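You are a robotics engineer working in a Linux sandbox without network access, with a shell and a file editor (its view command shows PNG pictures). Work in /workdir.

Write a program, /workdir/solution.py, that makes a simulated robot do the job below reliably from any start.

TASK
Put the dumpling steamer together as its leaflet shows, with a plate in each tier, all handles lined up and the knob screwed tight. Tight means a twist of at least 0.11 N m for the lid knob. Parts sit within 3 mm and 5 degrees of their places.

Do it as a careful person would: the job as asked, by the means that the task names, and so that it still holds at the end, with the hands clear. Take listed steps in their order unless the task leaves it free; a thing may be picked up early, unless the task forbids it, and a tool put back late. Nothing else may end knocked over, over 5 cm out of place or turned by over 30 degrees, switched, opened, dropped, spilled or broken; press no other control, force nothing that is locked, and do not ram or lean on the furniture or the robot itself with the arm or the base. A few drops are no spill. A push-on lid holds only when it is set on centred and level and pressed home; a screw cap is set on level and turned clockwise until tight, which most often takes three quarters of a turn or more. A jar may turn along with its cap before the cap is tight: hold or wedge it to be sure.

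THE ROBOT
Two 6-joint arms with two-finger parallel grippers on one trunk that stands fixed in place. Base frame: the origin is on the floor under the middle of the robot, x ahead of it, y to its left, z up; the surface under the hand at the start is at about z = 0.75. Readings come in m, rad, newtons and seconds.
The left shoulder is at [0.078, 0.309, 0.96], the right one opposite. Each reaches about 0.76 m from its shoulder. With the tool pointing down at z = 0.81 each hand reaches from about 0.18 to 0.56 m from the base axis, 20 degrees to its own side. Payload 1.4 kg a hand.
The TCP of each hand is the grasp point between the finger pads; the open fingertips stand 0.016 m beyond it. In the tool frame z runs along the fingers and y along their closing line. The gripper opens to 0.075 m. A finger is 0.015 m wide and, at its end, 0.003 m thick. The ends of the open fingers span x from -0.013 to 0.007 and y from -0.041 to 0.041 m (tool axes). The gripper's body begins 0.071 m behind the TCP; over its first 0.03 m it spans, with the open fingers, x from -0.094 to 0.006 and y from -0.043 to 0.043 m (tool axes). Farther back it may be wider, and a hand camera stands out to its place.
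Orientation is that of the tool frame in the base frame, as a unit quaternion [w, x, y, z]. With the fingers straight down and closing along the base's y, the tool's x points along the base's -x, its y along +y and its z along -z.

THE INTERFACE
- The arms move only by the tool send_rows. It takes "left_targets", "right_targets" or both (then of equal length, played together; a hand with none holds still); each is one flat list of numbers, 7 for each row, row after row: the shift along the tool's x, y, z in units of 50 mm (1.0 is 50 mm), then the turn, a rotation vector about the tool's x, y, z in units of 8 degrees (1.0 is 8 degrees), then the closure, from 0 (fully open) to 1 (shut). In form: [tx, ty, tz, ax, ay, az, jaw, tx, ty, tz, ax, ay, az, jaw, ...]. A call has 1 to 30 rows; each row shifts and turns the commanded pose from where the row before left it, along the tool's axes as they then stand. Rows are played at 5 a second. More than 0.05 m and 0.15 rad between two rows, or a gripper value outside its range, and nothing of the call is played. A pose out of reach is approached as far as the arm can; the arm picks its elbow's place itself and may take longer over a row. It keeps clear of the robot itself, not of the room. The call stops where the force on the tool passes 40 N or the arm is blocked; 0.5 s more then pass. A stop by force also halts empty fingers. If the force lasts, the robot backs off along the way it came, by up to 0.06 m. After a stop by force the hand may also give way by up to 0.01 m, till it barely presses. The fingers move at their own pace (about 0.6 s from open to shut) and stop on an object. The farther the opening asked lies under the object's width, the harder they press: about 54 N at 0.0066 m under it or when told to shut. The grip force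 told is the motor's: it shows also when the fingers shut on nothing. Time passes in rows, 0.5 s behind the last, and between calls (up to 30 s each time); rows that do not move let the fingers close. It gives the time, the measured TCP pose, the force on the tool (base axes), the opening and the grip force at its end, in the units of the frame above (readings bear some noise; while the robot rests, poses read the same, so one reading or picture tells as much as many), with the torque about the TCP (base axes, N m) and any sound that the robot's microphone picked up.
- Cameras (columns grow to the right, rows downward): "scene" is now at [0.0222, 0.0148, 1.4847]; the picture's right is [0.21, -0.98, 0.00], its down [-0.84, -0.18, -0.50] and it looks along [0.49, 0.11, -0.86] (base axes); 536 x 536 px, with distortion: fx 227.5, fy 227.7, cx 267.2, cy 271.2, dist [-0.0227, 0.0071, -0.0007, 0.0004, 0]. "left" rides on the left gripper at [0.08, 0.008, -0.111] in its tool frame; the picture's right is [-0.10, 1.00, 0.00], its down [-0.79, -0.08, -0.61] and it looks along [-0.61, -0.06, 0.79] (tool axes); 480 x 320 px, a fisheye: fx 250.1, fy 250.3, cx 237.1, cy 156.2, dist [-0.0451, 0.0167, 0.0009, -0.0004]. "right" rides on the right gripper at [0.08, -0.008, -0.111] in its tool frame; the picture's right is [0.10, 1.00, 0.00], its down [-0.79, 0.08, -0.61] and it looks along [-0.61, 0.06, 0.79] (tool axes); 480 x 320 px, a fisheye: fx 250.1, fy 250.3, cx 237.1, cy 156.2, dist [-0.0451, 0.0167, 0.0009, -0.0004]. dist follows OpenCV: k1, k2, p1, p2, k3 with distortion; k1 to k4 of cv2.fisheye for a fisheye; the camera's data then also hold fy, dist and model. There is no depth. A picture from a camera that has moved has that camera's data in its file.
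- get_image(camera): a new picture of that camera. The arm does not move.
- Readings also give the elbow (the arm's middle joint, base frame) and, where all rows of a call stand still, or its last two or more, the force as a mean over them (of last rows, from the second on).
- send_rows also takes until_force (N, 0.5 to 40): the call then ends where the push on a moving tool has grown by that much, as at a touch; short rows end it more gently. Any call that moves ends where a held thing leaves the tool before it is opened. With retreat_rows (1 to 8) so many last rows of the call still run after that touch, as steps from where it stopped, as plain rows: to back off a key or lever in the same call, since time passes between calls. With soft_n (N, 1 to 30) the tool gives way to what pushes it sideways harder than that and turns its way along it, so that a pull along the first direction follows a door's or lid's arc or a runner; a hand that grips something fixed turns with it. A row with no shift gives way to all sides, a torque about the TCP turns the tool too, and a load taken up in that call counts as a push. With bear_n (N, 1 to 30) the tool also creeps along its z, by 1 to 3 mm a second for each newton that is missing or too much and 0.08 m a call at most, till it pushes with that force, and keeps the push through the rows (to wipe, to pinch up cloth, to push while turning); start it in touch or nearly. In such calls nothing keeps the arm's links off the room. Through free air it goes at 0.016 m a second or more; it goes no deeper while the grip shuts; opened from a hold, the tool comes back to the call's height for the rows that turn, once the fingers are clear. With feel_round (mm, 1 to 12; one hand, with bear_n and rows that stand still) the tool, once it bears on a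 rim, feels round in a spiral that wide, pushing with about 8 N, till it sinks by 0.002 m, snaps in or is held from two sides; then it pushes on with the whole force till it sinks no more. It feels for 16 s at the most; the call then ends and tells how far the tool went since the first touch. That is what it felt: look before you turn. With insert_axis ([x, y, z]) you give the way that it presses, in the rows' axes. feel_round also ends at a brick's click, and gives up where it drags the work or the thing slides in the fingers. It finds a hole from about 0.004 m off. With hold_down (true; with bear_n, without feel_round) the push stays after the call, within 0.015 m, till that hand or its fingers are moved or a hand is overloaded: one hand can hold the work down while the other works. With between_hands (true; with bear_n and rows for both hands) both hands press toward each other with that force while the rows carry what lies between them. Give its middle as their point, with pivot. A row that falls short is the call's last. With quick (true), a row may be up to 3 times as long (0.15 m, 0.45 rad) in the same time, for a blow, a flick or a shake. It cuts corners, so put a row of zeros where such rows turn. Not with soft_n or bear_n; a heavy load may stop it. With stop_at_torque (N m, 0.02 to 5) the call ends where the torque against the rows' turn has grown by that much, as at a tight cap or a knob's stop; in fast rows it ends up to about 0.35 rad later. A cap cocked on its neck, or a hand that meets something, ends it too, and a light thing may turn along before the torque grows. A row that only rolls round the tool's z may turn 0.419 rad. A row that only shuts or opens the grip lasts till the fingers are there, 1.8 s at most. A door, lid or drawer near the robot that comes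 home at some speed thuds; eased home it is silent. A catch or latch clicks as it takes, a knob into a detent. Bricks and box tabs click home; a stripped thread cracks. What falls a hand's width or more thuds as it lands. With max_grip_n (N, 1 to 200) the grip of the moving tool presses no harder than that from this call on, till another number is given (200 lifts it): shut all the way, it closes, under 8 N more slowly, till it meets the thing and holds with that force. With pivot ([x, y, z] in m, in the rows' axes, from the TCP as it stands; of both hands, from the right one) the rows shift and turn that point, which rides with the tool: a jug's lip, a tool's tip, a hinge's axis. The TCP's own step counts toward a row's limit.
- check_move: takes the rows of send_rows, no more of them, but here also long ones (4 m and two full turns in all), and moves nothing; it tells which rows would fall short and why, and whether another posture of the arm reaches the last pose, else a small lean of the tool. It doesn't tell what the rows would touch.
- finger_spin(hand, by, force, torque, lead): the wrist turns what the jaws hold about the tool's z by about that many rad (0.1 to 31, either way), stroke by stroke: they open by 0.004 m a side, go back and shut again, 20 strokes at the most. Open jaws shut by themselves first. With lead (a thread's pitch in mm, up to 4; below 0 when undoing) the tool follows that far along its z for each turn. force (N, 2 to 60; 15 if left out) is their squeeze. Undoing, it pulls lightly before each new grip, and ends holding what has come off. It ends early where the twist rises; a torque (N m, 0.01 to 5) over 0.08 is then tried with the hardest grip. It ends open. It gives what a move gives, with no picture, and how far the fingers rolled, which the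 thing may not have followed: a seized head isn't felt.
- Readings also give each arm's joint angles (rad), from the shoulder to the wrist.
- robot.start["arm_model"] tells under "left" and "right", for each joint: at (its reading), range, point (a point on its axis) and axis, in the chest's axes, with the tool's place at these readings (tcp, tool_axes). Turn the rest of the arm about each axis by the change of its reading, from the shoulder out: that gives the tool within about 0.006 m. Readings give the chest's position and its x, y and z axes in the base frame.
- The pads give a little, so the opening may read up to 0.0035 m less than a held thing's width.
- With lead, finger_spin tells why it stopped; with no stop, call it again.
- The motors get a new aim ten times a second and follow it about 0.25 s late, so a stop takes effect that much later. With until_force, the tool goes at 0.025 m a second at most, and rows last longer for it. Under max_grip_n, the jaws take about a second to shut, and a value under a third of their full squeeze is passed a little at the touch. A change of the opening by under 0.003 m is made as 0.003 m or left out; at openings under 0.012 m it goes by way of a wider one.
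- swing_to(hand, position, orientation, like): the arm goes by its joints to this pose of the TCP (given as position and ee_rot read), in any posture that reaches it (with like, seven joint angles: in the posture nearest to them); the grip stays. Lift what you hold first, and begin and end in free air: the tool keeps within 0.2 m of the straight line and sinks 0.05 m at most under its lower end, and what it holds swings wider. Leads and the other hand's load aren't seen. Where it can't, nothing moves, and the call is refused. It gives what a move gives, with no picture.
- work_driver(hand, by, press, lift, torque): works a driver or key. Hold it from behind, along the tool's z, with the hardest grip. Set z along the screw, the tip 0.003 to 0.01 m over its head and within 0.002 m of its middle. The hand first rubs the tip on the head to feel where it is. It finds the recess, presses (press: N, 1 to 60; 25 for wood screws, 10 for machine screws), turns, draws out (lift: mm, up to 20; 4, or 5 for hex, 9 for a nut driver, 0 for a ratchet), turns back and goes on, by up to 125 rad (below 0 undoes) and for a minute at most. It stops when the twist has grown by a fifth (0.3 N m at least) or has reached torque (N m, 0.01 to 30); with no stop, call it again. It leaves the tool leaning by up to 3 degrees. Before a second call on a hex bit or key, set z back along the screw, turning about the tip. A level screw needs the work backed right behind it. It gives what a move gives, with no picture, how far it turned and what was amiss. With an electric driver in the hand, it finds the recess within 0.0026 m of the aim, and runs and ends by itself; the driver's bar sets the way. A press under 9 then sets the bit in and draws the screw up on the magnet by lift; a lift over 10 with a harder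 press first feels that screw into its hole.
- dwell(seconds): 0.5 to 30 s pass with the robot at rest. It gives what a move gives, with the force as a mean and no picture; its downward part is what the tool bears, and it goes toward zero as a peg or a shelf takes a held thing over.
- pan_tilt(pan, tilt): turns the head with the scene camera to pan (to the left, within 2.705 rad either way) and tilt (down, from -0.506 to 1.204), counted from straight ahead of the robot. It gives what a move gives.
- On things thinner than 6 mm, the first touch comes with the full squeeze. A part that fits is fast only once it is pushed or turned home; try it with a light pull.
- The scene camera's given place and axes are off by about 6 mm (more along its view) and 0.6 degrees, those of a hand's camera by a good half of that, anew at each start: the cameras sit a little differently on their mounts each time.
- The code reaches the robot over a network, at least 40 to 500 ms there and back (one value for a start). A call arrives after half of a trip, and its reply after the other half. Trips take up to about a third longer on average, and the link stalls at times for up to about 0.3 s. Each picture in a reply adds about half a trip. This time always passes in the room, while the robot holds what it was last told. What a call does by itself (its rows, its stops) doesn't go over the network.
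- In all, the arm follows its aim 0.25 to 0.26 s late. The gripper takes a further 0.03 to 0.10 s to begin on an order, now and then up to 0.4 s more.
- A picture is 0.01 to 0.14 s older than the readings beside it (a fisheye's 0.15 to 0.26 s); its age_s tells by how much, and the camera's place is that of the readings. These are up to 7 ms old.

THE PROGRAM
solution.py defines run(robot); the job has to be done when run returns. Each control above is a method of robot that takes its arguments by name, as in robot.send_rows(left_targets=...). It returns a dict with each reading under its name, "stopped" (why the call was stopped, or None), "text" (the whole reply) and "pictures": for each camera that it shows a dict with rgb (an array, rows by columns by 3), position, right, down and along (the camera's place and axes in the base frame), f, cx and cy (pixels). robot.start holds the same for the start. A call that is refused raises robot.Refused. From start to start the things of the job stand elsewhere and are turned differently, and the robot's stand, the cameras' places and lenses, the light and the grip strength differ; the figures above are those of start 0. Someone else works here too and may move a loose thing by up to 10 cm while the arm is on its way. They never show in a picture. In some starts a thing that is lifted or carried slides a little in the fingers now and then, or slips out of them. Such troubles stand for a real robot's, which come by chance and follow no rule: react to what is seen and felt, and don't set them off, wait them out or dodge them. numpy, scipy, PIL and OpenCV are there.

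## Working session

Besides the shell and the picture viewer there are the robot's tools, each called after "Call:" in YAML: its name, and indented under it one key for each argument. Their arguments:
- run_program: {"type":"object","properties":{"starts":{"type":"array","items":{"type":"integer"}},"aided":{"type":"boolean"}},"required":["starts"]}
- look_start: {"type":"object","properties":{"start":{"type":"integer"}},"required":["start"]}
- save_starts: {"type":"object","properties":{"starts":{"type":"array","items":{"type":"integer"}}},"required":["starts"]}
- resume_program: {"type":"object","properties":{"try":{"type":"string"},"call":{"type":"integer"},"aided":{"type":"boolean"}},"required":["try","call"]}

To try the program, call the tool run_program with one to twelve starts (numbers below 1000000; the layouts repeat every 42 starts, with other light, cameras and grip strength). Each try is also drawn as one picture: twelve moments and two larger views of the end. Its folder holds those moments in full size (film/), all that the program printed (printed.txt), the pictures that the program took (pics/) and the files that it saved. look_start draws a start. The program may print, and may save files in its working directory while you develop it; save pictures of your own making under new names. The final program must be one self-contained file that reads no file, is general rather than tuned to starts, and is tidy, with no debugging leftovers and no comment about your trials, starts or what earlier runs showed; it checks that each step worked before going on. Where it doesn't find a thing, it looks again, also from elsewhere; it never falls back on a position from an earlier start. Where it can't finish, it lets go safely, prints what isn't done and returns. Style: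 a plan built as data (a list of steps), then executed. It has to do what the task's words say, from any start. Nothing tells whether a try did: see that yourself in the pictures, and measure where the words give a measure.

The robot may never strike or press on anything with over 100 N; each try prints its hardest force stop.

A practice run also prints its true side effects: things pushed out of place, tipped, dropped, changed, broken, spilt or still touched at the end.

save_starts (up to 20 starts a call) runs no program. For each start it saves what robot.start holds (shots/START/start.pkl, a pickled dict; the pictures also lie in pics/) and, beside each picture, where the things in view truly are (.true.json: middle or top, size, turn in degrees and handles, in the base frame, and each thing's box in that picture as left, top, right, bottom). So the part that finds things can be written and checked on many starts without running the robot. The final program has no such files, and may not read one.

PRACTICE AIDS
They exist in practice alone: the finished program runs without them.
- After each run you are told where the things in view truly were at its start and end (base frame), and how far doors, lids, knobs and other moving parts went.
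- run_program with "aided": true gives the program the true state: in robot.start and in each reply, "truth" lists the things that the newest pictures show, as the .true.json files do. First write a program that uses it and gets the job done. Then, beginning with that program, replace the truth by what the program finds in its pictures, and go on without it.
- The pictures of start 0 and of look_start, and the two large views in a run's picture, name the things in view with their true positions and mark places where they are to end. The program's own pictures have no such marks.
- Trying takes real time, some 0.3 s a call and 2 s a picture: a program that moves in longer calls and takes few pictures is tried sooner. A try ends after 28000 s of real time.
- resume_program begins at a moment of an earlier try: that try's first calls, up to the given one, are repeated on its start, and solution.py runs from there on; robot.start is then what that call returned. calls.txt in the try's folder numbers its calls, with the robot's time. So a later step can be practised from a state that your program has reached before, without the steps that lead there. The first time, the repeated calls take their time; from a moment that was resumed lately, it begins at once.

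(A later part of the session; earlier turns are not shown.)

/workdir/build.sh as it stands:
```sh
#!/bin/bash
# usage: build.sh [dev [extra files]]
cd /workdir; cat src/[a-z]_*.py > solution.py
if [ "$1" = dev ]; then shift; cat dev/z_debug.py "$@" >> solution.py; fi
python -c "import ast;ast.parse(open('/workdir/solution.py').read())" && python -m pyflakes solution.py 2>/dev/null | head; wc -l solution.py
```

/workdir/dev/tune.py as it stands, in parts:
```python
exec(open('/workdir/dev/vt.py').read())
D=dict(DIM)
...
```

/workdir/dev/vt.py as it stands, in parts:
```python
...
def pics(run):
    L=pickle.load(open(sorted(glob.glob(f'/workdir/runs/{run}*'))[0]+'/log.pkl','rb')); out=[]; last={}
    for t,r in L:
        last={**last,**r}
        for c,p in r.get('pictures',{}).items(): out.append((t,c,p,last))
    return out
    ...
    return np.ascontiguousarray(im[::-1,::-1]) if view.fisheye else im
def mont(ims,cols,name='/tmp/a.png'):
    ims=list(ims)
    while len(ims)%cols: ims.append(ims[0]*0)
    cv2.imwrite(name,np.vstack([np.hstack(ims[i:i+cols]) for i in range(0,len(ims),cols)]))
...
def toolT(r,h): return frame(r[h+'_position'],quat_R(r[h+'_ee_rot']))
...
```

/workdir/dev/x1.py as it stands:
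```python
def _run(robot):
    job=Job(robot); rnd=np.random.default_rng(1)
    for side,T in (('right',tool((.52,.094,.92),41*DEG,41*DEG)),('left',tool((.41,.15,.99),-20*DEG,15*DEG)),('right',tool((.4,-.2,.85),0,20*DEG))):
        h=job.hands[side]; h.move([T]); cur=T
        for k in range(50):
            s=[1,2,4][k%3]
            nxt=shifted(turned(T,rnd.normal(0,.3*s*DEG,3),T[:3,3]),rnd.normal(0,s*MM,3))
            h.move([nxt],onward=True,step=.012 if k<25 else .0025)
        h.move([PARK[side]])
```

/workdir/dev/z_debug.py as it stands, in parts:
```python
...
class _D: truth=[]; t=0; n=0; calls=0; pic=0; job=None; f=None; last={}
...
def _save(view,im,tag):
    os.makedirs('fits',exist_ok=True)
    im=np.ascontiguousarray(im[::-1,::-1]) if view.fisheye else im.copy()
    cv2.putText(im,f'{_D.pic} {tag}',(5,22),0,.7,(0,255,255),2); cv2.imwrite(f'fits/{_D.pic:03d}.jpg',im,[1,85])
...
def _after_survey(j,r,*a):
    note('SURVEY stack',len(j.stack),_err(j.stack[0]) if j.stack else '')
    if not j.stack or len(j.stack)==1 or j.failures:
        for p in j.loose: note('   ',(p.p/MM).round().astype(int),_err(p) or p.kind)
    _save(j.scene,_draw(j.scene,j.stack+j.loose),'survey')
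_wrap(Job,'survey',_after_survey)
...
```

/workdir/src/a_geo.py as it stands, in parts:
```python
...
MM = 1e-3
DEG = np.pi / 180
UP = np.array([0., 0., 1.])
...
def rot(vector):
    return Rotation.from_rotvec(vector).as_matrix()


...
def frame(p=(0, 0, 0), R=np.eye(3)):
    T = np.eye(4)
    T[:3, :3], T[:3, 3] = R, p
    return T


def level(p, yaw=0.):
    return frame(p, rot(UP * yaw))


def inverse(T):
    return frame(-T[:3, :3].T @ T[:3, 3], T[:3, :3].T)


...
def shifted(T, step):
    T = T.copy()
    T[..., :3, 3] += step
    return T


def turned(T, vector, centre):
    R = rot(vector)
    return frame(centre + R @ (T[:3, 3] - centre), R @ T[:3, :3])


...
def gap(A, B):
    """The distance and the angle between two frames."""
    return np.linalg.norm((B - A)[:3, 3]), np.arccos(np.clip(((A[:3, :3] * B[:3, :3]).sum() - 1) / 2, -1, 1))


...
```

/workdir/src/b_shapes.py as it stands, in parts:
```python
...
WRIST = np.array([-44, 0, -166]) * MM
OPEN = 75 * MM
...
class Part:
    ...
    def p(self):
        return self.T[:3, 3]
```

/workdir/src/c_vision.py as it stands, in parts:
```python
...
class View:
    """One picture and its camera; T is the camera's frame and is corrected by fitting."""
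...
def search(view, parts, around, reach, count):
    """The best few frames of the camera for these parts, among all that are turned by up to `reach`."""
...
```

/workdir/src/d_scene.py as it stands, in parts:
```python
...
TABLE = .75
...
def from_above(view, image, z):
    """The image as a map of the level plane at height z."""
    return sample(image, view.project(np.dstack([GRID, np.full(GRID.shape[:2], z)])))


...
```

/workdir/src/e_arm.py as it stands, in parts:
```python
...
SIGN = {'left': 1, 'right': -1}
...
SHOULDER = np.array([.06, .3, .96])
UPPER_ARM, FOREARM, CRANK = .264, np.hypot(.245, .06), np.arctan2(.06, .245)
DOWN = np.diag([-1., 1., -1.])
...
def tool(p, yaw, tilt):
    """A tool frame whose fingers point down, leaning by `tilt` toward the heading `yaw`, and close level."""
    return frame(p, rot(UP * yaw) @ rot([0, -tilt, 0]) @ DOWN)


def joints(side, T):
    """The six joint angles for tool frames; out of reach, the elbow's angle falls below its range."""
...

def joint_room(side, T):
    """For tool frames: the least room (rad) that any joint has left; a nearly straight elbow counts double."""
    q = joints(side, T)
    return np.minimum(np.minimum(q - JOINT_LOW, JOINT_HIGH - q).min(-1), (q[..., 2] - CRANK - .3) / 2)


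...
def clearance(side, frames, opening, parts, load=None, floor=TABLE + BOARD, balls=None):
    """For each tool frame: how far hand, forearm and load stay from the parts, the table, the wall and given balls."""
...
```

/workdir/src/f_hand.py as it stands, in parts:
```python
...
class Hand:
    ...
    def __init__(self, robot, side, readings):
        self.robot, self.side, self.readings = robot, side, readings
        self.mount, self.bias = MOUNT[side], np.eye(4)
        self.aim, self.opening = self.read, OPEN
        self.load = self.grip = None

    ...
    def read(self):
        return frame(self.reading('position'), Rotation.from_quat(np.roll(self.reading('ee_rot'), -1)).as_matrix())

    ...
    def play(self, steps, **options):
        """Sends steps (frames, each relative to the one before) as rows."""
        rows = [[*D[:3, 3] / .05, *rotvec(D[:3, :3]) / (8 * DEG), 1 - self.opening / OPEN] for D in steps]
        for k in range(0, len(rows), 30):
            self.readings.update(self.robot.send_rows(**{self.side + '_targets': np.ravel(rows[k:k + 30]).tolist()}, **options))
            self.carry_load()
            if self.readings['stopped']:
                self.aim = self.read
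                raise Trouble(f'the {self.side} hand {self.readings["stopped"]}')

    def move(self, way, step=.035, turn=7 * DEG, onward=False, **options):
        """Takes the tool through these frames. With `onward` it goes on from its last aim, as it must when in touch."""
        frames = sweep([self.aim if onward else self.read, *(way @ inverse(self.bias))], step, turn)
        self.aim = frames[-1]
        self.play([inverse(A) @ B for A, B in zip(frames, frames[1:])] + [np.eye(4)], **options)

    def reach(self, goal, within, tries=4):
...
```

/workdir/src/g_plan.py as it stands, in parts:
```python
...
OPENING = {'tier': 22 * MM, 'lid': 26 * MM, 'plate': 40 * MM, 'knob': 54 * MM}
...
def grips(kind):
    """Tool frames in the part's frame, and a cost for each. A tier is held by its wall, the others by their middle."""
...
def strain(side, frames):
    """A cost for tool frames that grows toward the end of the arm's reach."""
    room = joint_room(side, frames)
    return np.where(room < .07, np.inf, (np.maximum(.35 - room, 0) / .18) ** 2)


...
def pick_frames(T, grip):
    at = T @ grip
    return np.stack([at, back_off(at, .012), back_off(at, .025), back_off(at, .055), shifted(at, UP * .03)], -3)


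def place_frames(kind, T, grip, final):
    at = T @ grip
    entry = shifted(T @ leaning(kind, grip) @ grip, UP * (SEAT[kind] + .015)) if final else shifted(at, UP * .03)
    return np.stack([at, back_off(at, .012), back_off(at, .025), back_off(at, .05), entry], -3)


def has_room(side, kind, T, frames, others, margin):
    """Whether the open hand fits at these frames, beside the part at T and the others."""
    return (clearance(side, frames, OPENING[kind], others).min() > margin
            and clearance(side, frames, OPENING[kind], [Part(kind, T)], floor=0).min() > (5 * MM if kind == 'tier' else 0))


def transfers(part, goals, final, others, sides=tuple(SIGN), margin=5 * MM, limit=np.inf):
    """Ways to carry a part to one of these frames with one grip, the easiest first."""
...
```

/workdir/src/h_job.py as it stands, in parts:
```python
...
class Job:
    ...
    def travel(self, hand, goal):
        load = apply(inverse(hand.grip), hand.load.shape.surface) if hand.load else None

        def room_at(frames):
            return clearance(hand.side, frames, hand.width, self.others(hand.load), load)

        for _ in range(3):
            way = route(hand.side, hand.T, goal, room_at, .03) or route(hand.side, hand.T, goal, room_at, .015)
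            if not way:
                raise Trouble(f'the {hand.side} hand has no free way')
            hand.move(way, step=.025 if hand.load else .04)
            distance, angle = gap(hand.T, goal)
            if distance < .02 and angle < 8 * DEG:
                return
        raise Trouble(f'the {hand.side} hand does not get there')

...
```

Call:
run_program:
  starts: [0,6]
  aided: true

```text
start 0: the program ran to its end; ended at 210 s after 156 calls; force stops 0; side effects: none; picture: runs/014_start0/film.png
truly, at the start (base frame, m): steamer pot middle [0.407, 0.154, 0.785], turned -91.0 degrees; steamer tier middle [0.346, 0.393, 0.784], turned -59.0 degrees; perforated plate middle [0.316, -0.077, 0.77], turned 172.0 degrees; steamer tier middle [0.516, 0.403, 0.784], turned -59.0 degrees; perforated plate middle [0.575, -0.093, 0.768], turned 76.0 degrees; steamer tier middle [0.334, 0.582, 0.784], turned -59.0 degrees; perforated plate middle [0.296, -0.248, 0.77], turned -2.0 degrees; steamer lid middle [0.504, 0.593, 0.78], turned -59.0 degrees; lid knob middle [0.486, -0.266, 0.77], turned 155.0 degrees; plate board middle [0.389, -0.143, 0.754], turned -94.0 degrees; tier board middle [0.425, 0.493, 0.754], turned -87.0 degrees
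truly, at the end (base frame, m): steamer pot middle [0.407, 0.154, 0.785], turned -91.0 degrees; steamer tier middle [0.346, 0.393, 0.784], turned -59.0 degrees; perforated plate middle [0.316, -0.077, 0.77], turned 172.0 degrees; steamer tier middle [0.516, 0.403, 0.784], turned -59.0 degrees; perforated plate middle [0.575, -0.093, 0.768], turned 76.0 degrees; steamer tier middle [0.334, 0.582, 0.784], turned -59.0 degrees; perforated plate middle [0.296, -0.248, 0.77], turned -2.0 degrees; steamer lid middle [0.504, 0.593, 0.78], turned -59.0 degrees; lid knob middle [0.486, -0.266, 0.77], turned 155.0 degrees; plate board middle [0.389, -0.143, 0.754], turned -94.0 degrees; tier board middle [0.425, 0.493, 0.754], turned -87.0 degrees
time 209.7 calls 156 pics 0 cpu 1

start 6: the program ran to its end; ended at 222 s after 156 calls; force stops 0; side effects: none; picture: runs/014_start6/film.png
truly, at the start (base frame, m): steamer pot middle [0.519, 0.098, 0.785], turned -90.0 degrees; steamer tier middle [0.438, 0.367, 0.784], turned -64.0 degrees; perforated plate middle [0.414, -0.108, 0.77], turned -91.0 degrees; steamer tier middle [0.608, 0.361, 0.784], turned -64.0 degrees; perforated plate middle [0.676, -0.112, 0.769], turned 161.0 degrees; steamer tier middle [0.445, 0.557, 0.784], turned -64.0 degrees; perforated plate middle [0.433, -0.309, 0.77], turned -164.0 degrees; steamer lid middle [0.615, 0.551, 0.78], turned -64.0 degrees; lid knob middle [0.547, -0.351, 0.77], turned 176.0 degrees; plate board middle [0.494, -0.191, 0.754], turned -91.0 degrees; tier board middle [0.527, 0.459, 0.754], turned -92.0 degrees
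truly, at the end (base frame, m): steamer pot middle [0.519, 0.098, 0.785], turned -90.0 degrees; steamer tier middle [0.438, 0.367, 0.784], turned -64.0 degrees; perforated plate middle [0.414, -0.108, 0.77], turned -91.0 degrees; steamer tier middle [0.608, 0.361, 0.784], turned -64.0 degrees; perforated plate middle [0.676, -0.112, 0.769], turned 161.0 degrees; steamer tier middle [0.445, 0.557, 0.784], turned -64.0 degrees; perforated plate middle [0.433, -0.309, 0.77], turned -164.0 degrees; steamer lid middle [0.615, 0.551, 0.78], turned -64.0 degrees; lid knob middle [0.547, -0.351, 0.77], turned 176.0 degrees; plate board middle [0.494, -0.191, 0.754], turned -91.0 degrees
time 221.9 calls 156 pics 0 cpu 1
```

```bash
cd /workdir; cat >> dev/vt.py <<'E'
def load_all(f):
    out=[]
    with open(f,'rb') as h:
        while True:
            try: out.append(pickle.load(h))
            except EOFError: return out
def joint_log(run,side):
    C=load_all(f'/workdir/runs/{run}/calls.pkl'); st=pickle.load(open('/workdir/shots/%s/start.pkl'%(int(run.split('start')[1])%42),'rb'))
    cmd=frame(st[side+'_position'],DOWN); out=[]
    for name,k,rep,who in C:
        if side+'_targets' in k:
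            rows=np.reshape(k[side+'_targets'],(-1,7))
            for r in rows: cmd=cmd@frame(r[:3]*.05,rot(r[3:6]*8*DEG))
            T=toolT(rep,side)
            if rep['stopped']: cmd=T
            out.append((joints(side,cmd),joints(side,T),np.delete(rep[side+'_joint angles'],2),cmd,T,who,rep))
    return out
E
python - <<'E'
exec(open('/workdir/dev/vt.py').read())
import matplotlib; matplotlib.use('Agg'); import matplotlib.pyplot as P
f,ax=P.subplots(6,6,figsize=(18,15))
r=0
for run in ('014_start0','014_start6'):
  for side,a,b in (('right',1,51),('left',1,51),('right',53,103)):
    L=joint_log(run,side)[a:b]; c=np.array([l[0] for l in L]); m=np.array([l[2] for l in L]); mi=np.array([l[1] for l in L])
    print(np.std(mi-m,0)*1e3)
    for j in range(6):
        d=np.diff(c[:,j])*1e3; e=(c-m)[1:,j]*1e3
        ax[r,j].scatter(d[:24],e[:24],s=12); ax[r,j].scatter(d[24:],e[24:],s=12); ax[r,j].set_title(f'{run} {side} j{j+1}',fontsize=9); ax[r,j].grid()
    r+=1
P.tight_layout(); P.savefig('/tmp/a.png',dpi=90)
E
```

```text
Traceback (most recent call last):
  File "<stdin>", line 2, in <module>
ModuleNotFoundError: No module named 'matplotlib'
```

View /tmp/a.png

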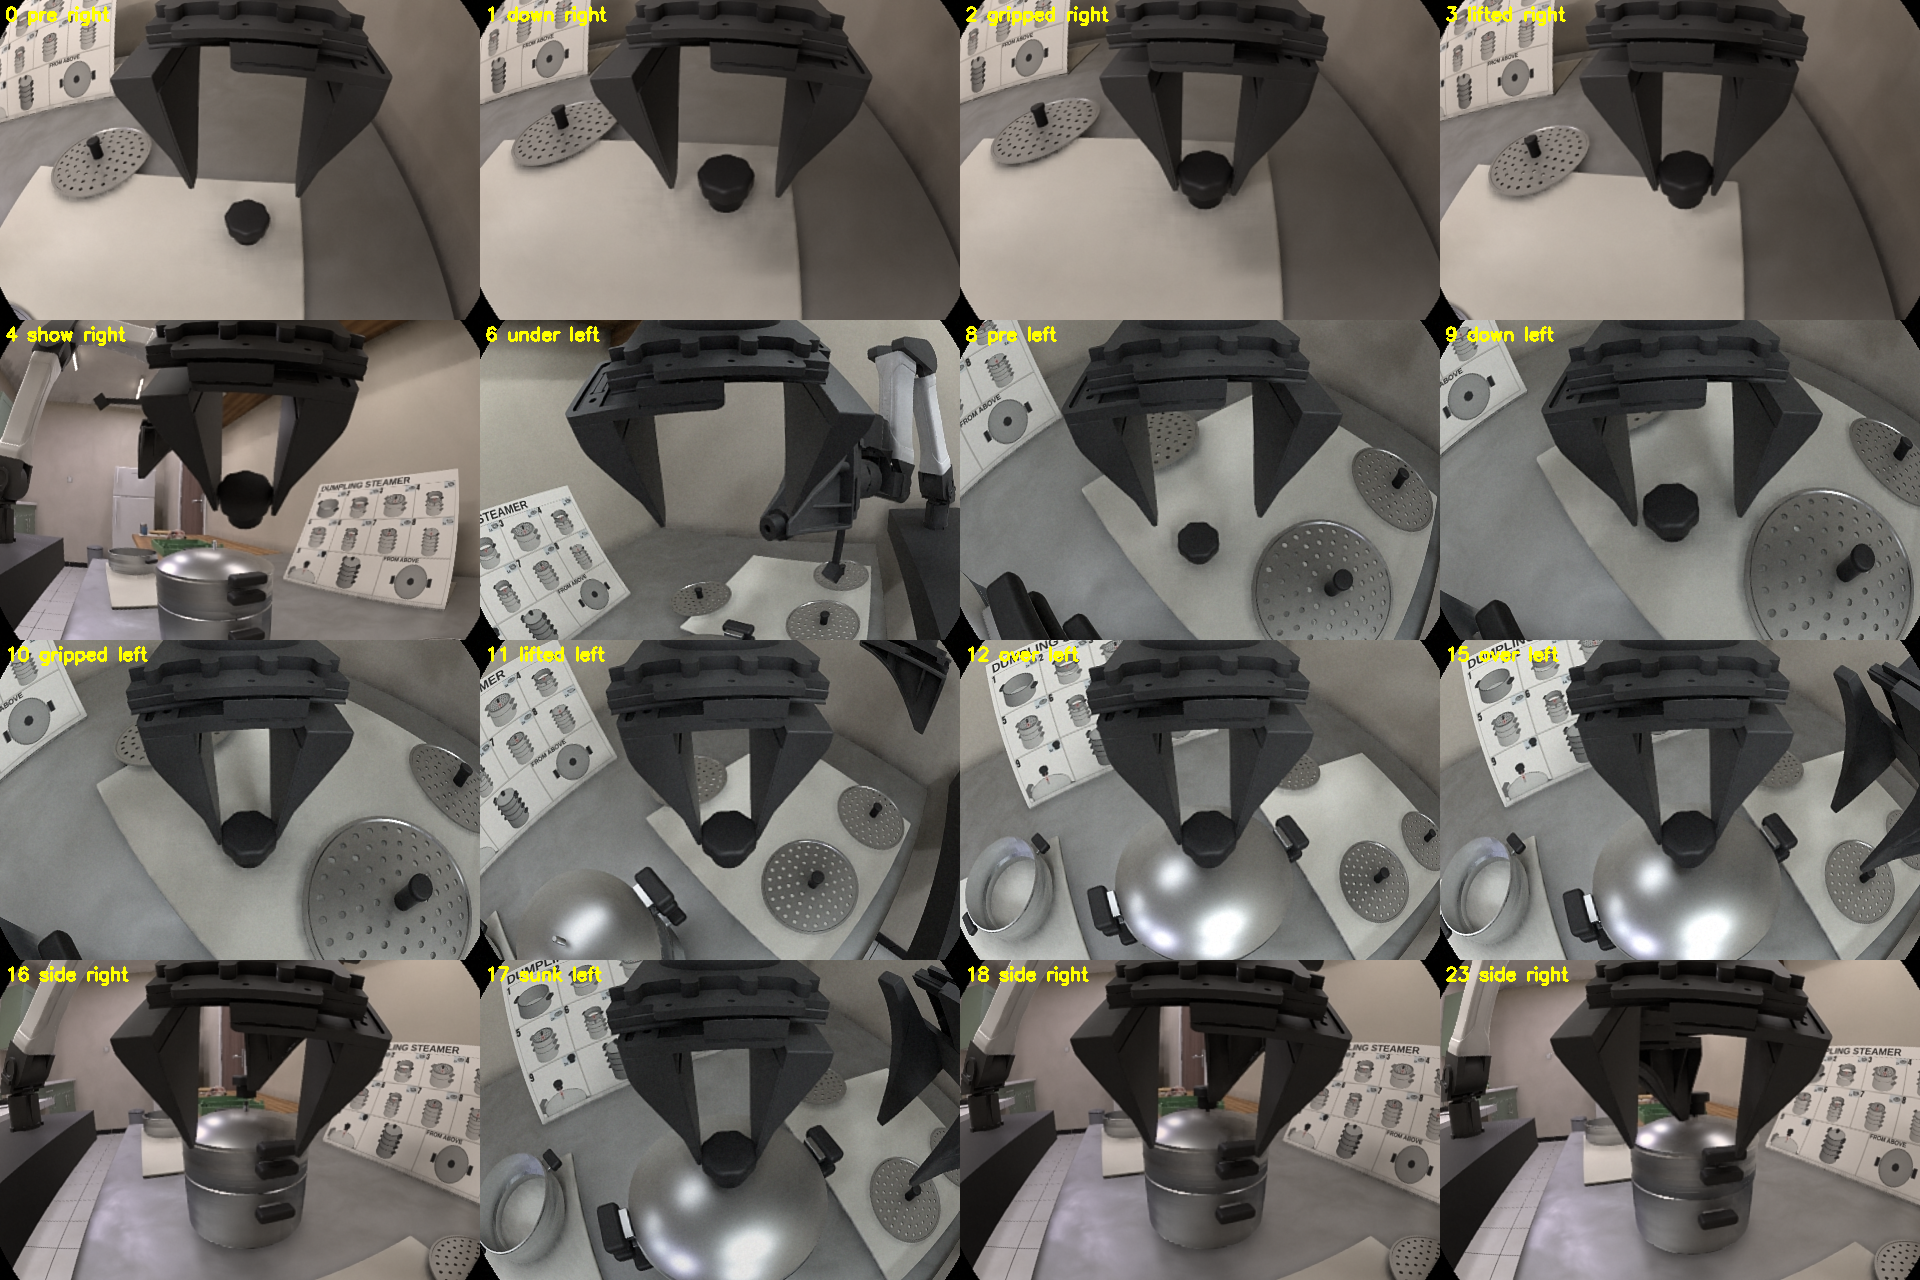

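```bash
cd /workdir; cat >> dev/vt.py <<'E'
def scatter(sets,title,xr,yr,w=220,h=150):
    im=np.full((h,w,3),255,np.uint8)
    X=lambda x:int((x/xr+1)*w/2); Y=lambda y:int((1-y/yr)*h/2)
    for g in np.arange(-100,101,5): cv2.line(im,(0,Y(g)),(w,Y(g)),(230,230,230) if g else (120,120,120))
    cv2.line(im,(X(0),0),(X(0),h),(120,120,120))
    for (x,y),c in zip(sets,[(255,0,0),(0,0,255),(0,150,0)]):
        for a,b in zip(x,y): cv2.circle(im,(X(np.clip(a,-xr*.98,xr*.98)),Y(b)),2,c,-1)
    cv2.putText(im,title,(2,11),0,.4,(0,0,0)); cv2.rectangle(im,(0,0),(w-1,h-1),(0,0,0)); return im
E
python - <<'E'
exec(open('/workdir/dev/vt.py').read())
ims=[]
for run in ('014_start0','014_start6'):
  for side,a,b in (('right',1,51),('left',1,51),('right',53,103)):
    L=joint_log(run,side)[a:b]; c=np.array([l[0] for l in L]); m=np.array([l[2] for l in L]); mi=np.array([l[1] for l in L])
    print(np.std(mi-m,0)*1e3, np.mean(c-mi,0)*1e3)
    for j in range(6):
        d=np.diff(c[:,j])*1e3; e=(c-m)[1:,j]*1e3; e-=e.mean()
        ims.append(scatter([(d[:24],e[:24]),(d[24:],e[24:])],f'{run} {side} j{j+1}',80,20))
mont(ims,6,'/tmp/c.png')
E
```

```text
[0.6  1.26 2.8  2.24 1.25 0.86] [-0.26  4.2  -6.27  2.64  5.99 -3.37]
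[0.66 0.88 1.33 1.17 1.03 1.06] [ -3.7   -6.96  -9.1    9.54 -16.11  -3.36]
[0.77 0.94 1.12 1.2  1.05 1.13] [-0.47 -0.47 -1.07 -0.12  7.31 -2.46]
[0.67 1.72 3.71 2.97 1.3  0.88] [ 0.43  0.83  0.82  1.14  2.64 -3.29]
[0.79 1.19 1.43 1.3  1.18 1.11] [ -4.15  -5.73  -8.36   8.51 -13.91  -3.37]
[0.7  0.94 0.98 1.11 1.08 1.02] [-1.36  1.68 -1.94  1.56  5.97 -5.83]
```

View /tmp/c.png

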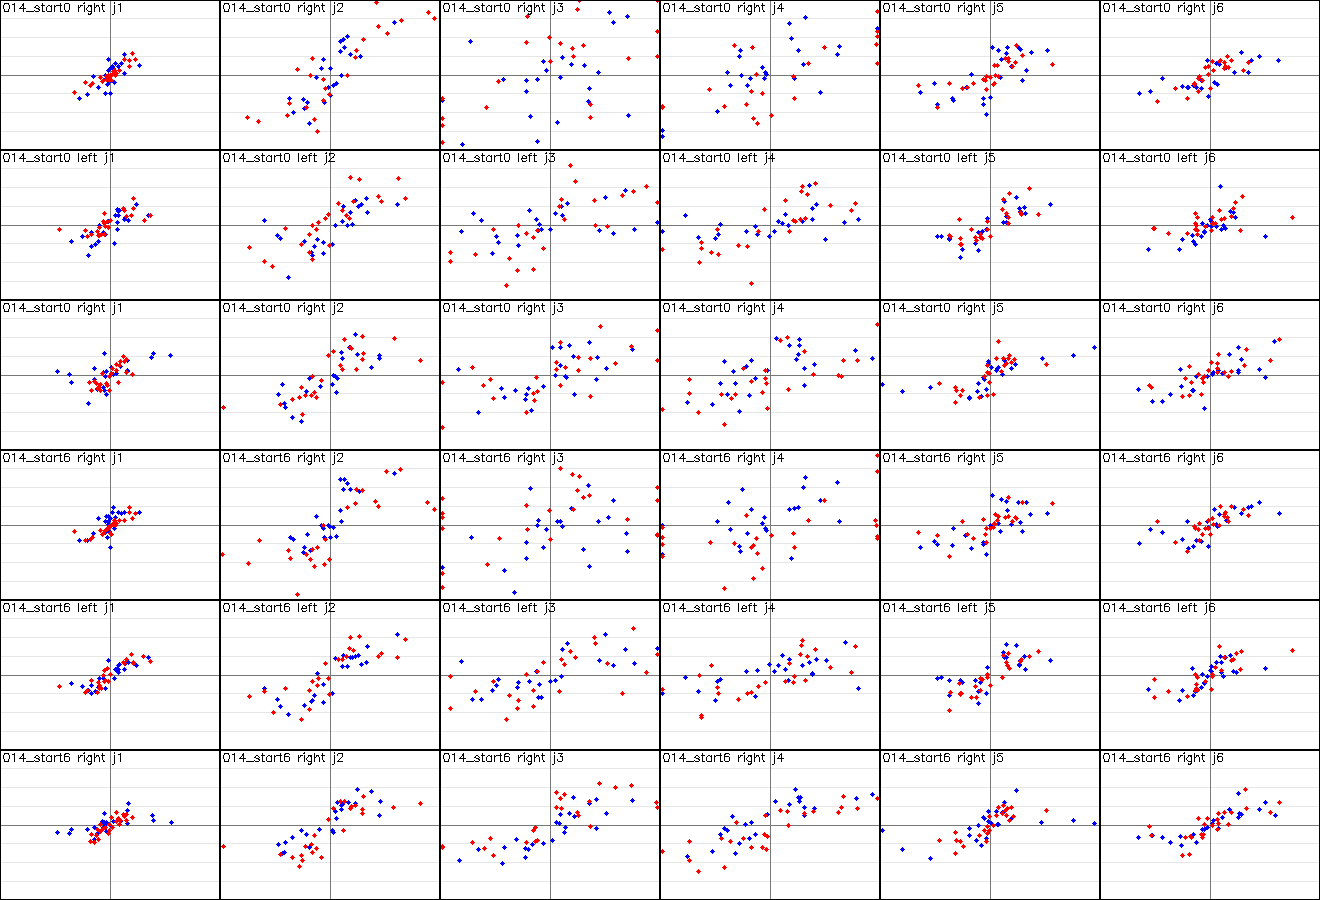

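```bash
cd /workdir; sed -i "s/cmd=frame(st\[side+'_position'\],DOWN)/cmd=toolT(st,side)/" dev/vt.py; python - <<'E'
exec(open('/workdir/dev/vt.py').read())
def jac(side,T):
    q=joints(side,T); return np.array([(joints(side,shifted(turned(T,d[3:],T[:3,3]),d[:3]))-q)/1e-5 for d in np.eye(6)*1e-5]).T
ims=[]
for run in ('014_start0','014_start6'):
  for side,a,b in (('right',1,51),('left',1,51),('right',53,103)):
    L=joint_log(run,side)[a:b]; c=np.array([l[0] for l in L]); m=np.array([l[1] for l in L])
    e=c-m; mu=e.mean(0); e=e-mu; d=np.diff(c,axis=0)
    ds=[]; res=[]
    for j in range(6):
        best=min((np.std(np.clip(e[:-1,j]+d[:,j],-x,x)-e[1:,j]),x) for x in np.arange(0,.015,.0005)); ds.append(best[1]); res.append(np.clip(e[:-1,j]+d[:,j],-best[1],best[1])-e[1:,j])
        ims.append(scatter([((e[:-1,j]+d[:,j])[:24]*1e3,e[1:25,j]*1e3),((e[:-1,j]+d[:,j])[24:]*1e3,e[25:,j]*1e3)],f'{run} {side} j{j+1}',80,20))
    res=np.array(res).T; J=np.linalg.inv(jac(side,L[0][4]))
    print(run,side,'mu',mu*1e3,'dead',np.array(ds)*1e3,'res',res.std(0)*1e3,'\n    cart plain',(np.diff(e,axis=0)@J.T).std(0)[:3]*1e3,'abs',(e@J.T).std(0)[:3]*1e3,'model',(res@J.T).std(0)[:3]*1e3)
mont(ims,6,'/tmp/c.png')
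E
```

```text
014_start0 right mu [ 0.02  0.18 -3.23 -0.28  1.43 -1.67] dead [ 2.5 10.   8.   6.5  4.5  3. ] res [1.47 3.45 9.6  7.63 2.78 1.59] 
    cart plain [1.35 1.49 4.87] abs [1.04 1.02 3.49] model [0.85 0.76 1.89]
014_start0 left mu [ 0.05 -1.22 -0.45 -0.45  0.89  0.09] dead [3.  6.  4.5 3.5 3.5 2.5] res [1.94 3.01 4.63 4.03 2.24 2.39] 
    cart plain [1.01 1.26 2.15] abs [0.78 0.95 1.57] model [0.69 0.67 0.8 ]
014_start0 right mu [-0.55 -0.28 -0.29 -2.88  1.22 -2.55] dead [2.5 6.  4.5 4.5 4.5 3. ] res [2.07 2.69 4.32 4.4  2.1  2.68] 
    cart plain [1.14 1.06 2.05] abs [0.89 0.84 1.35] model [0.75 0.65 0.71]
014_start6 right mu [-1.07 -1.22 -2.48  1.07  0.51 -0.78] dead [2.5 8.5 6.  5.  3.5 3.5] res [1.49 3.72 8.87 7.14 2.7  2.1 ] 
    cart plain [1.31 1.3  4.96] abs [1.01 1.05 3.24] model [0.71 0.72 1.71]
014_start6 left mu [ 0.79  0.06 -1.9   1.73  0.34 -0.04] dead [3.  6.  4.5 3.5 4.  3.5] res [1.35 2.82 4.4  3.55 2.11 2.19] 
    cart plain [0.97 1.35 2.1 ] abs [0.64 0.82 1.39] model [0.57 0.52 0.59]
014_start6 right mu [-1.9   0.35 -1.64 -0.76  1.57 -2.77] dead [2.  6.  5.  5.  3.5 3. ] res [1.52 2.23 2.98 3.34 2.53 2.66] 
    cart plain [0.94 0.83 1.83] abs [0.66 0.55 1.24] model [0.44 0.42 0.49]
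```

View /tmp/c.png

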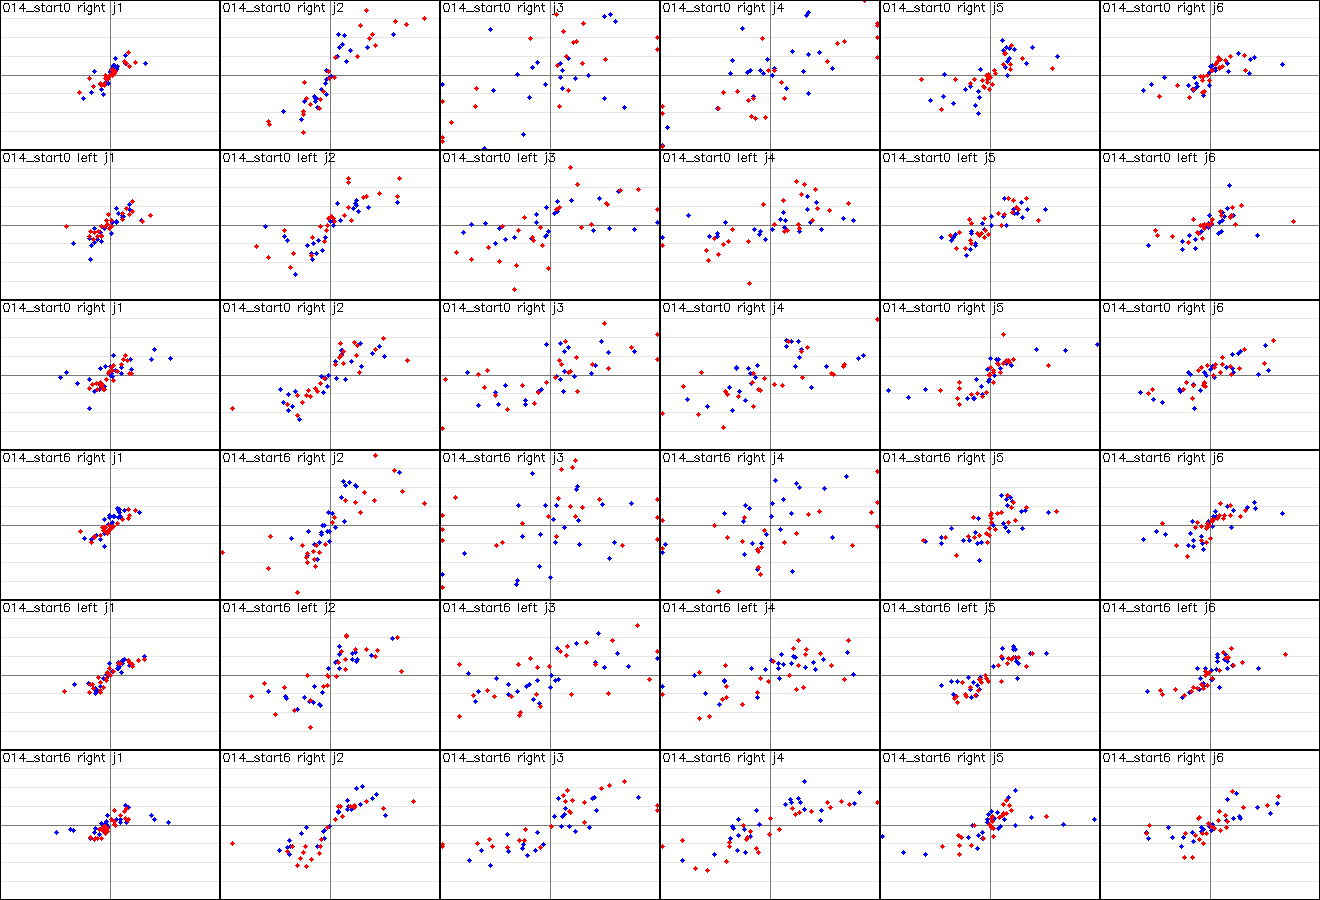

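```bash
cd /workdir; python - <<'E'
s=open('src/e_arm.py').read()
s=s.replace('''def joint_room(''','''def tool_at(side, q):
    """The tool frame for six joint angles."""
    sign = SIGN[side]
    T = level(SHOULDER * [1, sign, 1], -sign * q[0])
    for offset, turn in (((.02, 0, 0), (0, q[1], 0)), (UP * UPPER_ARM, (0, q[2] - CRANK, 0)),
                         (UP * FOREARM, (0, q[3] + CRANK - np.pi, 0)), (UP * -.074, (sign * (q[4] - np.pi / 2), 0, 0))):
        T = T @ frame(offset, rot(turn))
    return T @ frame(R=rot(UP * sign * q[5]) @ DOWN) @ frame(-WRIST)


def joint_room(''')
open('src/e_arm.py','w').write(s)
s=open('src/f_hand.py').read()
s=s.replace('''        self.aim = frames[-1]
        self.play([inverse(A) @ B for A, B in zip(frames, frames[1:])] + [np.eye(4)], **options)
''','''        angles, orders = joints(self.side, frames), []
        for T, q, change in zip(frames, angles, np.diff(angles, axis=0, prepend=angles[:1])):
            self.lag = np.clip(self.lag + 4 * change, -FRICTION, FRICTION)
            orders.append(T @ inverse(tool_at(self.side, q)) @ tool_at(self.side, q + self.lag))
        self.aim = frames[-1]
        self.play([inverse(A) @ B for A, B in zip(orders, orders[1:])] + [np.eye(4)], **options)
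''')
s=s.replace("self.aim, self.opening = self.read, OPEN","self.aim, self.lag, self.opening = self.read, np.zeros(6), OPEN")
s=s.replace("                self.aim = self.read\n","                self.aim, self.lag = self.read, np.zeros(6)\n")
s=s.replace("SLOW =","FRICTION = np.array([2.5, 6, 4.5, 4, 3.5, 3]) * 1e-3    # how far each joint stays behind its order (rad)\nSLOW =")
s=s.replace("step=.035, turn=7 * DEG","step=.035, turn=6 * DEG")
open('src/f_hand.py','w').write(s)
s=open('src/h_job.py').read()
s=s.replace("step=.025 if hand.load else .04","step=.025 if hand.load else .035")
open('src/h_job.py','w').write(s)
s=open('dev/z_debug.py').read()
s=s.replace("    _save(j.scene,_draw","    pickle.dump(dict(calls=_D.calls,pic=_D.pic,T=j.scene.T,stack=[(p.kind,p.T) for p in j.stack],loose=[(p.kind,p.T) for p in j.loose],on_table=j.on_table,truth=_D.truth,head_bias=j.head_bias,hands={s:(h.mount,h.bias) for s,h in j.hands.items()}),open('surveys.pkl','ab'))\n    _save(j.scene,_draw")
open('dev/z_debug.py','w').write(s)
s=open('dev/x1.py').read()
s=s.replace("onward=True,","").replace("range(50)","range(30)").replace("k<25","k<15")
open('dev/x1.py','w').write(s)
E
./build.sh dev dev/x1.py; python - <<'E'
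exec(open('/workdir/dev/vt.py').read())
for side in SIGN:
    T=turned(tool((.42,.094,.92),21*DEG,31*DEG),[.1,.05,0],np.array([.4,.1,.9])); print(gap(T,tool_at(side,joints(side,T))))
P=load_all('/workdir/runs/013_start1/pics.pkl'); v=View(P[-1][2])
g=np.log(from_above(v,v.grey,TABLE)+20)
slope=np.hypot(*np.gradient(cv2.GaussianBlur(g,(0,0),1.5)))
a=cv2.cvtColor(np.uint8(from_above(v,v.grey,TABLE)),cv2.COLOR_GRAY2BGR); b=cv2.applyColorMap(np.uint8(np.clip(slope/.05,0,1)*255),cv2.COLORMAP_JET)
mont([cv2.resize(x[::-1,::-1],None,fx=1.6,fy=1.6) for x in (a,b)],1,'/tmp/c.png')
E
```

```text
1462 solution.py
(np.float64(6.206335383118183e-17), np.float64(2.9802322387695312e-08))
(np.float64(1.0007415106216802e-16), np.float64(2.1073424255447017e-08))
```

View /tmp/c.png

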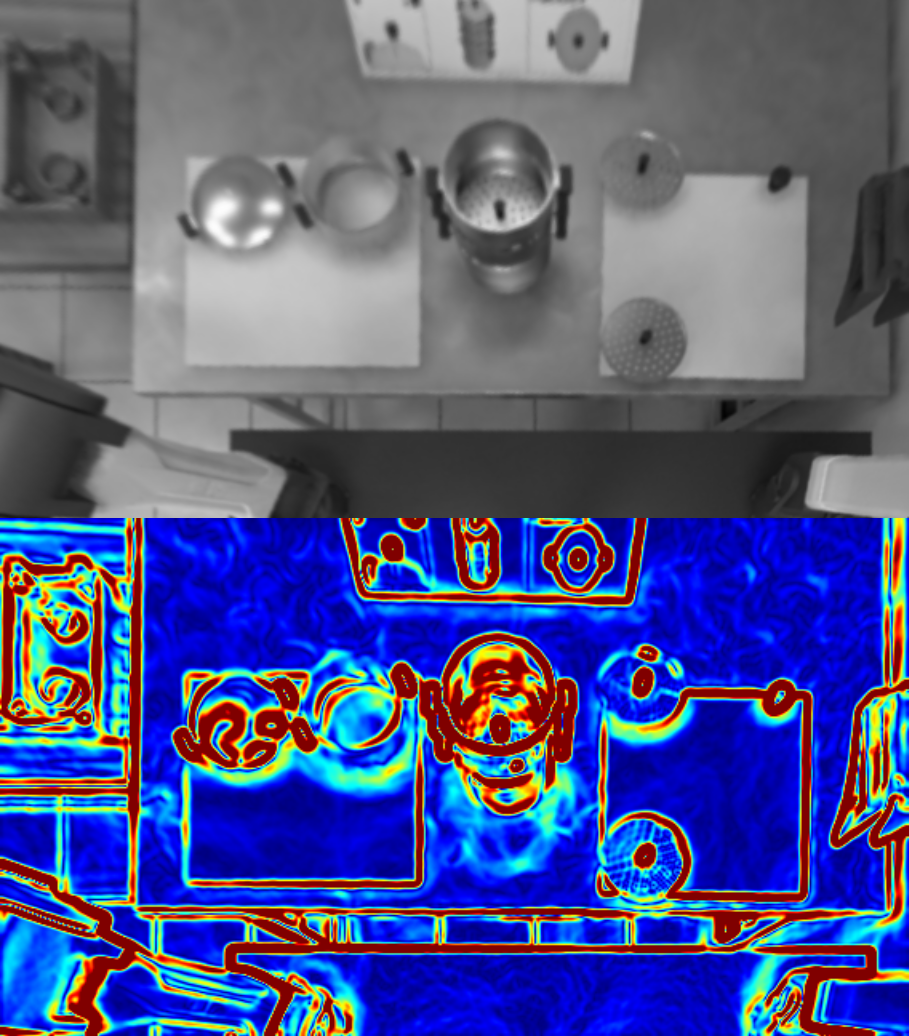

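Call:
run_program:
  starts: [6,9]
  aided: true

```text
start 6: the program ran to its end; ended at 144 s after 96 calls; force stops 0; side effects: none; picture: runs/015_start6/film.png
truly, at the start (base frame, m): steamer pot middle [0.519, 0.098, 0.785], turned -90.0 degrees; steamer tier middle [0.438, 0.367, 0.784], turned -64.0 degrees; perforated plate middle [0.414, -0.108, 0.77], turned -91.0 degrees; steamer tier middle [0.608, 0.361, 0.784], turned -64.0 degrees; perforated plate middle [0.676, -0.112, 0.769], turned 161.0 degrees; steamer tier middle [0.445, 0.557, 0.784], turned -64.0 degrees; perforated plate middle [0.433, -0.309, 0.77], turned -164.0 degrees; steamer lid middle [0.615, 0.551, 0.78], turned -64.0 degrees; lid knob middle [0.547, -0.351, 0.77], turned 176.0 degrees; plate board middle [0.494, -0.191, 0.754], turned -91.0 degrees; tier board middle [0.527, 0.459, 0.754], turned -92.0 degrees
truly, at the end (base frame, m): steamer pot middle [0.519, 0.098, 0.785], turned -90.0 degrees; steamer tier middle [0.438, 0.367, 0.784], turned -64.0 degrees; perforated plate middle [0.414, -0.108, 0.77], turned -91.0 degrees; steamer tier middle [0.608, 0.361, 0.784], turned -64.0 degrees; perforated plate middle [0.676, -0.112, 0.769], turned 161.0 degrees; steamer tier middle [0.445, 0.557, 0.784], turned -64.0 degrees; perforated plate middle [0.433, -0.309, 0.77], turned -164.0 degrees; steamer lid middle [0.615, 0.551, 0.78], turned -64.0 degrees; lid knob middle [0.547, -0.351, 0.77], turned 176.0 degrees; plate board middle [0.494, -0.191, 0.754], turned -91.0 degrees
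time 144.2 calls 96 pics 0 cpu 1

start 9: the program ran to its end; ended at 141 s after 96 calls; force stops 0; side effects: none; picture: runs/015_start9/film.png
truly, at the start (base frame, m): steamer pot middle [0.475, 0.168, 0.785], turned -90.0 degrees; steamer tier middle [0.388, 0.403, 0.784], turned -64.0 degrees; perforated plate middle [0.396, -0.011, 0.77], turned -177.0 degrees; steamer tier middle [0.558, 0.398, 0.784], turned -64.0 degrees; perforated plate middle [0.57, -0.062, 0.77], turned 180.0 degrees; steamer tier middle [0.393, 0.593, 0.784], turned -64.0 degrees; perforated plate middle [0.345, -0.271, 0.77], turned 125.0 degrees; steamer lid middle [0.563, 0.588, 0.78], turned -64.0 degrees; lid knob middle [0.586, -0.251, 0.77], turned 138.0 degrees; plate board middle [0.46, -0.128, 0.754], turned -94.0 degrees; tier board middle [0.476, 0.495, 0.754], turned -92.0 degrees
truly, at the end (base frame, m): steamer pot middle [0.475, 0.168, 0.785], turned -90.0 degrees; steamer tier middle [0.388, 0.403, 0.784], turned -64.0 degrees; perforated plate middle [0.396, -0.011, 0.77], turned -177.0 degrees; steamer tier middle [0.558, 0.398, 0.784], turned -64.0 degrees; perforated plate middle [0.57, -0.062, 0.77], turned 180.0 degrees; steamer tier middle [0.393, 0.593, 0.784], turned -64.0 degrees; perforated plate middle [0.345, -0.271, 0.77], turned 125.0 degrees; steamer lid middle [0.563, 0.588, 0.78], turned -64.0 degrees; lid knob middle [0.586, -0.251, 0.77], turned 138.0 degrees; plate board middle [0.46, -0.128, 0.754], turned -94.0 degrees; tier board middle [0.476, 0.495, 0.754], turned -92.0 degrees
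time 140.8 calls 96 pics 0 cpu 1
```

```bash
cd /workdir; python - <<'E'
import re,numpy as np
np.set_printoptions(precision=2,suppress=True)
for r in ('015_start6','015_start9'):
    e=np.array([[float(x) for x in re.search(r'off \[(.*?)\] (\S+)',l).group(1).split()] for l in open(f'/workdir/runs/{r}/trace.txt') if ' off ' in l])
    for k in range(3):
        x=e[32*k+1:32*k+31]; print(r,k,'first',e[32*k],'rms',np.sqrt((x**2).mean(0)),'max',np.abs(x).max(0))
E
cat >> dev/vt.py <<'E'
def dev_job(run,k=-1):
    import importlib; sys.path.insert(0,'/workdir')
    ns={}; exec(''.join(open(f).read() for f in sorted(glob.glob('/workdir/src/*.py'))),globals())
    S=load_all(f'/workdir/runs/{run}/surveys.pkl')[k]; P={i:p for i,c,p in load_all(f'/workdir/runs/{run}/pics.pkl')}
    class R: start=pickle.load(open('/workdir/shots/0/start.pkl','rb'))
    j=Job(R); j.stack=[Part(*x) for x in S['stack']]; j.loose=[Part(*x) for x in S['loose']]; j.on_table=S['on_table']; j.scene=View(P[S['pic']]); j.scene.T=S['T']
    return j,S
E
python - <<'E'
exec(open('/workdir/dev/vt.py').read())
import time
stack=[Part('pot',level((.472,.066,.75),-np.pi/2)),Part('tier',level((.472,.066,.81),-np.pi/2)),Part('tier',level((.472,.066,.852),-np.pi/2))]
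goals=[level((.472,.066,.865),a) for a in np.arange(24)*15*DEG]
pl=[Part('plate',level((.326,-.149,.756))),Part('plate',level((.595,-.145,.756)))]
for p in pl:
    fr,c=grips('plate')
    for side in SIGN:
        cost=c+strain(side,pick_frames(p.T,fr)).max(-1); ok=np.isfinite(cost)
        room=np.array([has_room(side,'plate',p.T,pick_frames(p.T,f),stack,5*MM) for f in fr[ok]])
        tl=np.arccos(-fr[:,2,2])/DEG
        g=strain(side,place_frames('plate',np.array(goals)[:,None],fr,True)).max(-1).min(0)
        print(side,'pick',ok.sum(),room.sum(),np.unique(tl[ok].round()),'place tilts',{int(round(t)):round(g[np.abs(tl-t)<1].min(),1) for t in np.unique(tl.round())})
    t=time.time(); w=next(transfers(p,goals,True,stack),None); print(w and (w.side,w.cost),time.time()-t)
E
```

```text
015_start6 0 first [1.1 0.9 1.2] rms [0.99 1.04 3.53] max [2.  2.4 8.6]
015_start6 1 first [-0.3 -1.  -1. ] rms [0.67 0.65 1.11] max [2.  1.2 2.3]
015_start6 2 first [ 0.2 -0.3  0.1] rms [0.71 0.64 1.14] max [1.7 1.9 2.3]
015_start9 0 first [ 1.5 -0.4  1.9] rms [0.89 0.91 2.83] max [2.2 2.2 6.3]
015_start9 1 first [-0.8 -1.  -0.2] rms [0.75 0.47 1.12] max [1.9 1.  2.9]
015_start9 2 first [3.4 2.3 1.3] rms [0.83 0.67 1.04] max [2.7 1.8 2.3]<stdin>:11: RuntimeWarning: invalid value encountered in arccos
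Traceback (most recent call last):
  File "<stdin>", line 13, in <module>
ValueError: cannot convert float NaN to integer
```

```bash
cd /workdir; python - <<'E'
exec(open('/workdir/dev/vt.py').read())
import time
stack=[Part('pot',level((.472,.066,.75),-np.pi/2)),Part('tier',level((.472,.066,.81),-np.pi/2)),Part('tier',level((.472,.066,.852),-np.pi/2))]
goals=[level((.472,.066,.865),a) for a in np.arange(24)*15*DEG]
pl=[Part('plate',level((.326,-.149,.756))),Part('plate',level((.595,-.145,.756)))]
for p in pl:
    fr,c=grips('plate')
    for side in SIGN:
        cost=c+strain(side,pick_frames(p.T,fr)).max(-1); ok=np.isfinite(cost)
        room=np.array([has_room(side,'plate',p.T,pick_frames(p.T,f),stack,5*MM) for f in fr[ok]])
        tl=np.arccos(-fr[:,2,2].clip(-1,1))/DEG
        g=strain(side,place_frames('plate',np.array(goals)[:,None],fr,True)).max(-1).min(0)
        print(side,'pick',ok.sum(),room.sum(),np.unique(tl[ok][room].round()) if ok.any() else '','place tilts',{int(round(t)):round(float(g[np.abs(tl-t)<1].min()),1) for t in np.unique(tl.round())})
    t=time.time(); w=next(transfers(p,goals,True,stack),None); print(w and (w.side,w.cost),time.time()-t)
for t in range(0,46,5):
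    f=fr[t//5]; F=place_frames('plate',goals[2],f,True)[:4]
    print(t,clearance('right',F,OPENING['plate'],stack)/MM, clearance('right',pick_frames(pl[0].T,f),OPENING['plate'],[])/MM)
E
```

```text
left pick 105 97 [ 0. 15. 20. 25. 30. 35. 40. 45.] place tilts {0: inf, 5: inf, 10: 2.0, 15: 0.4, 20: 0.0, 25: 0.0, 30: 0.0, 35: 0.0, 40: 0.0, 45: 0.0}
right pick 211 211 [ 0.  5. 10. 15. 20. 25. 30. 35. 40. 45.] place tilts {0: inf, 5: inf, 10: inf, 15: inf, 20: inf, 25: 2.3, 30: 0.4, 35: 0.0, 40: 0.0, 45: 0.0}
('left', np.float64(0.16000000000000006)) 0.027900218963623047
left pick 0 0.0  place tilts {0: inf, 5: inf, 10: 2.0, 15: 0.4, 20: 0.0, 25: 0.0, 30: 0.0, 35: 0.0, 40: 0.0, 45: 0.0}
right pick 67 61 [20. 25. 30. 35. 40. 45.] place tilts {0: inf, 5: inf, 10: inf, 15: inf, 20: inf, 25: 2.3, 30: 0.4, 35: 0.0, 40: 0.0, 45: 0.0}
('right', np.float64(0.6440832764563263)) 0.007972955703735352
0 [22.86 29.8  37.27 48.67] [ 6. 18. 31. 61. 36.]
5 [26.4  33.13 40.37 48.21] [ 6. 18. 31. 61. 36.]
10 [29.97 36.41 42.14 47.7 ] [ 6. 18. 31. 61. 36.]
15 [32.42 37.32 41.26 47.16] [ 6. 18. 31. 61. 36.]
20 [30.31 35.73 40.2  46.61] [ 6. 18. 31. 61. 36.]
25 [27.91 33.66 38.95 46.07] [ 6. 18. 31. 61. 36.]
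30 [25.27 31.43 37.13 45.56] [ 6. 18. 31. 61. 36.]
35 [22.5  28.91 34.87 44.87] [ 6. 18. 31. 61. 36.]
40 [19.52 25.46 32.54 43.95] [ 6. 18. 31. 61. 36.]
45 [15.19 21.84 29.61 42.75] [ 6. 18. 31. 61. 36.]
```

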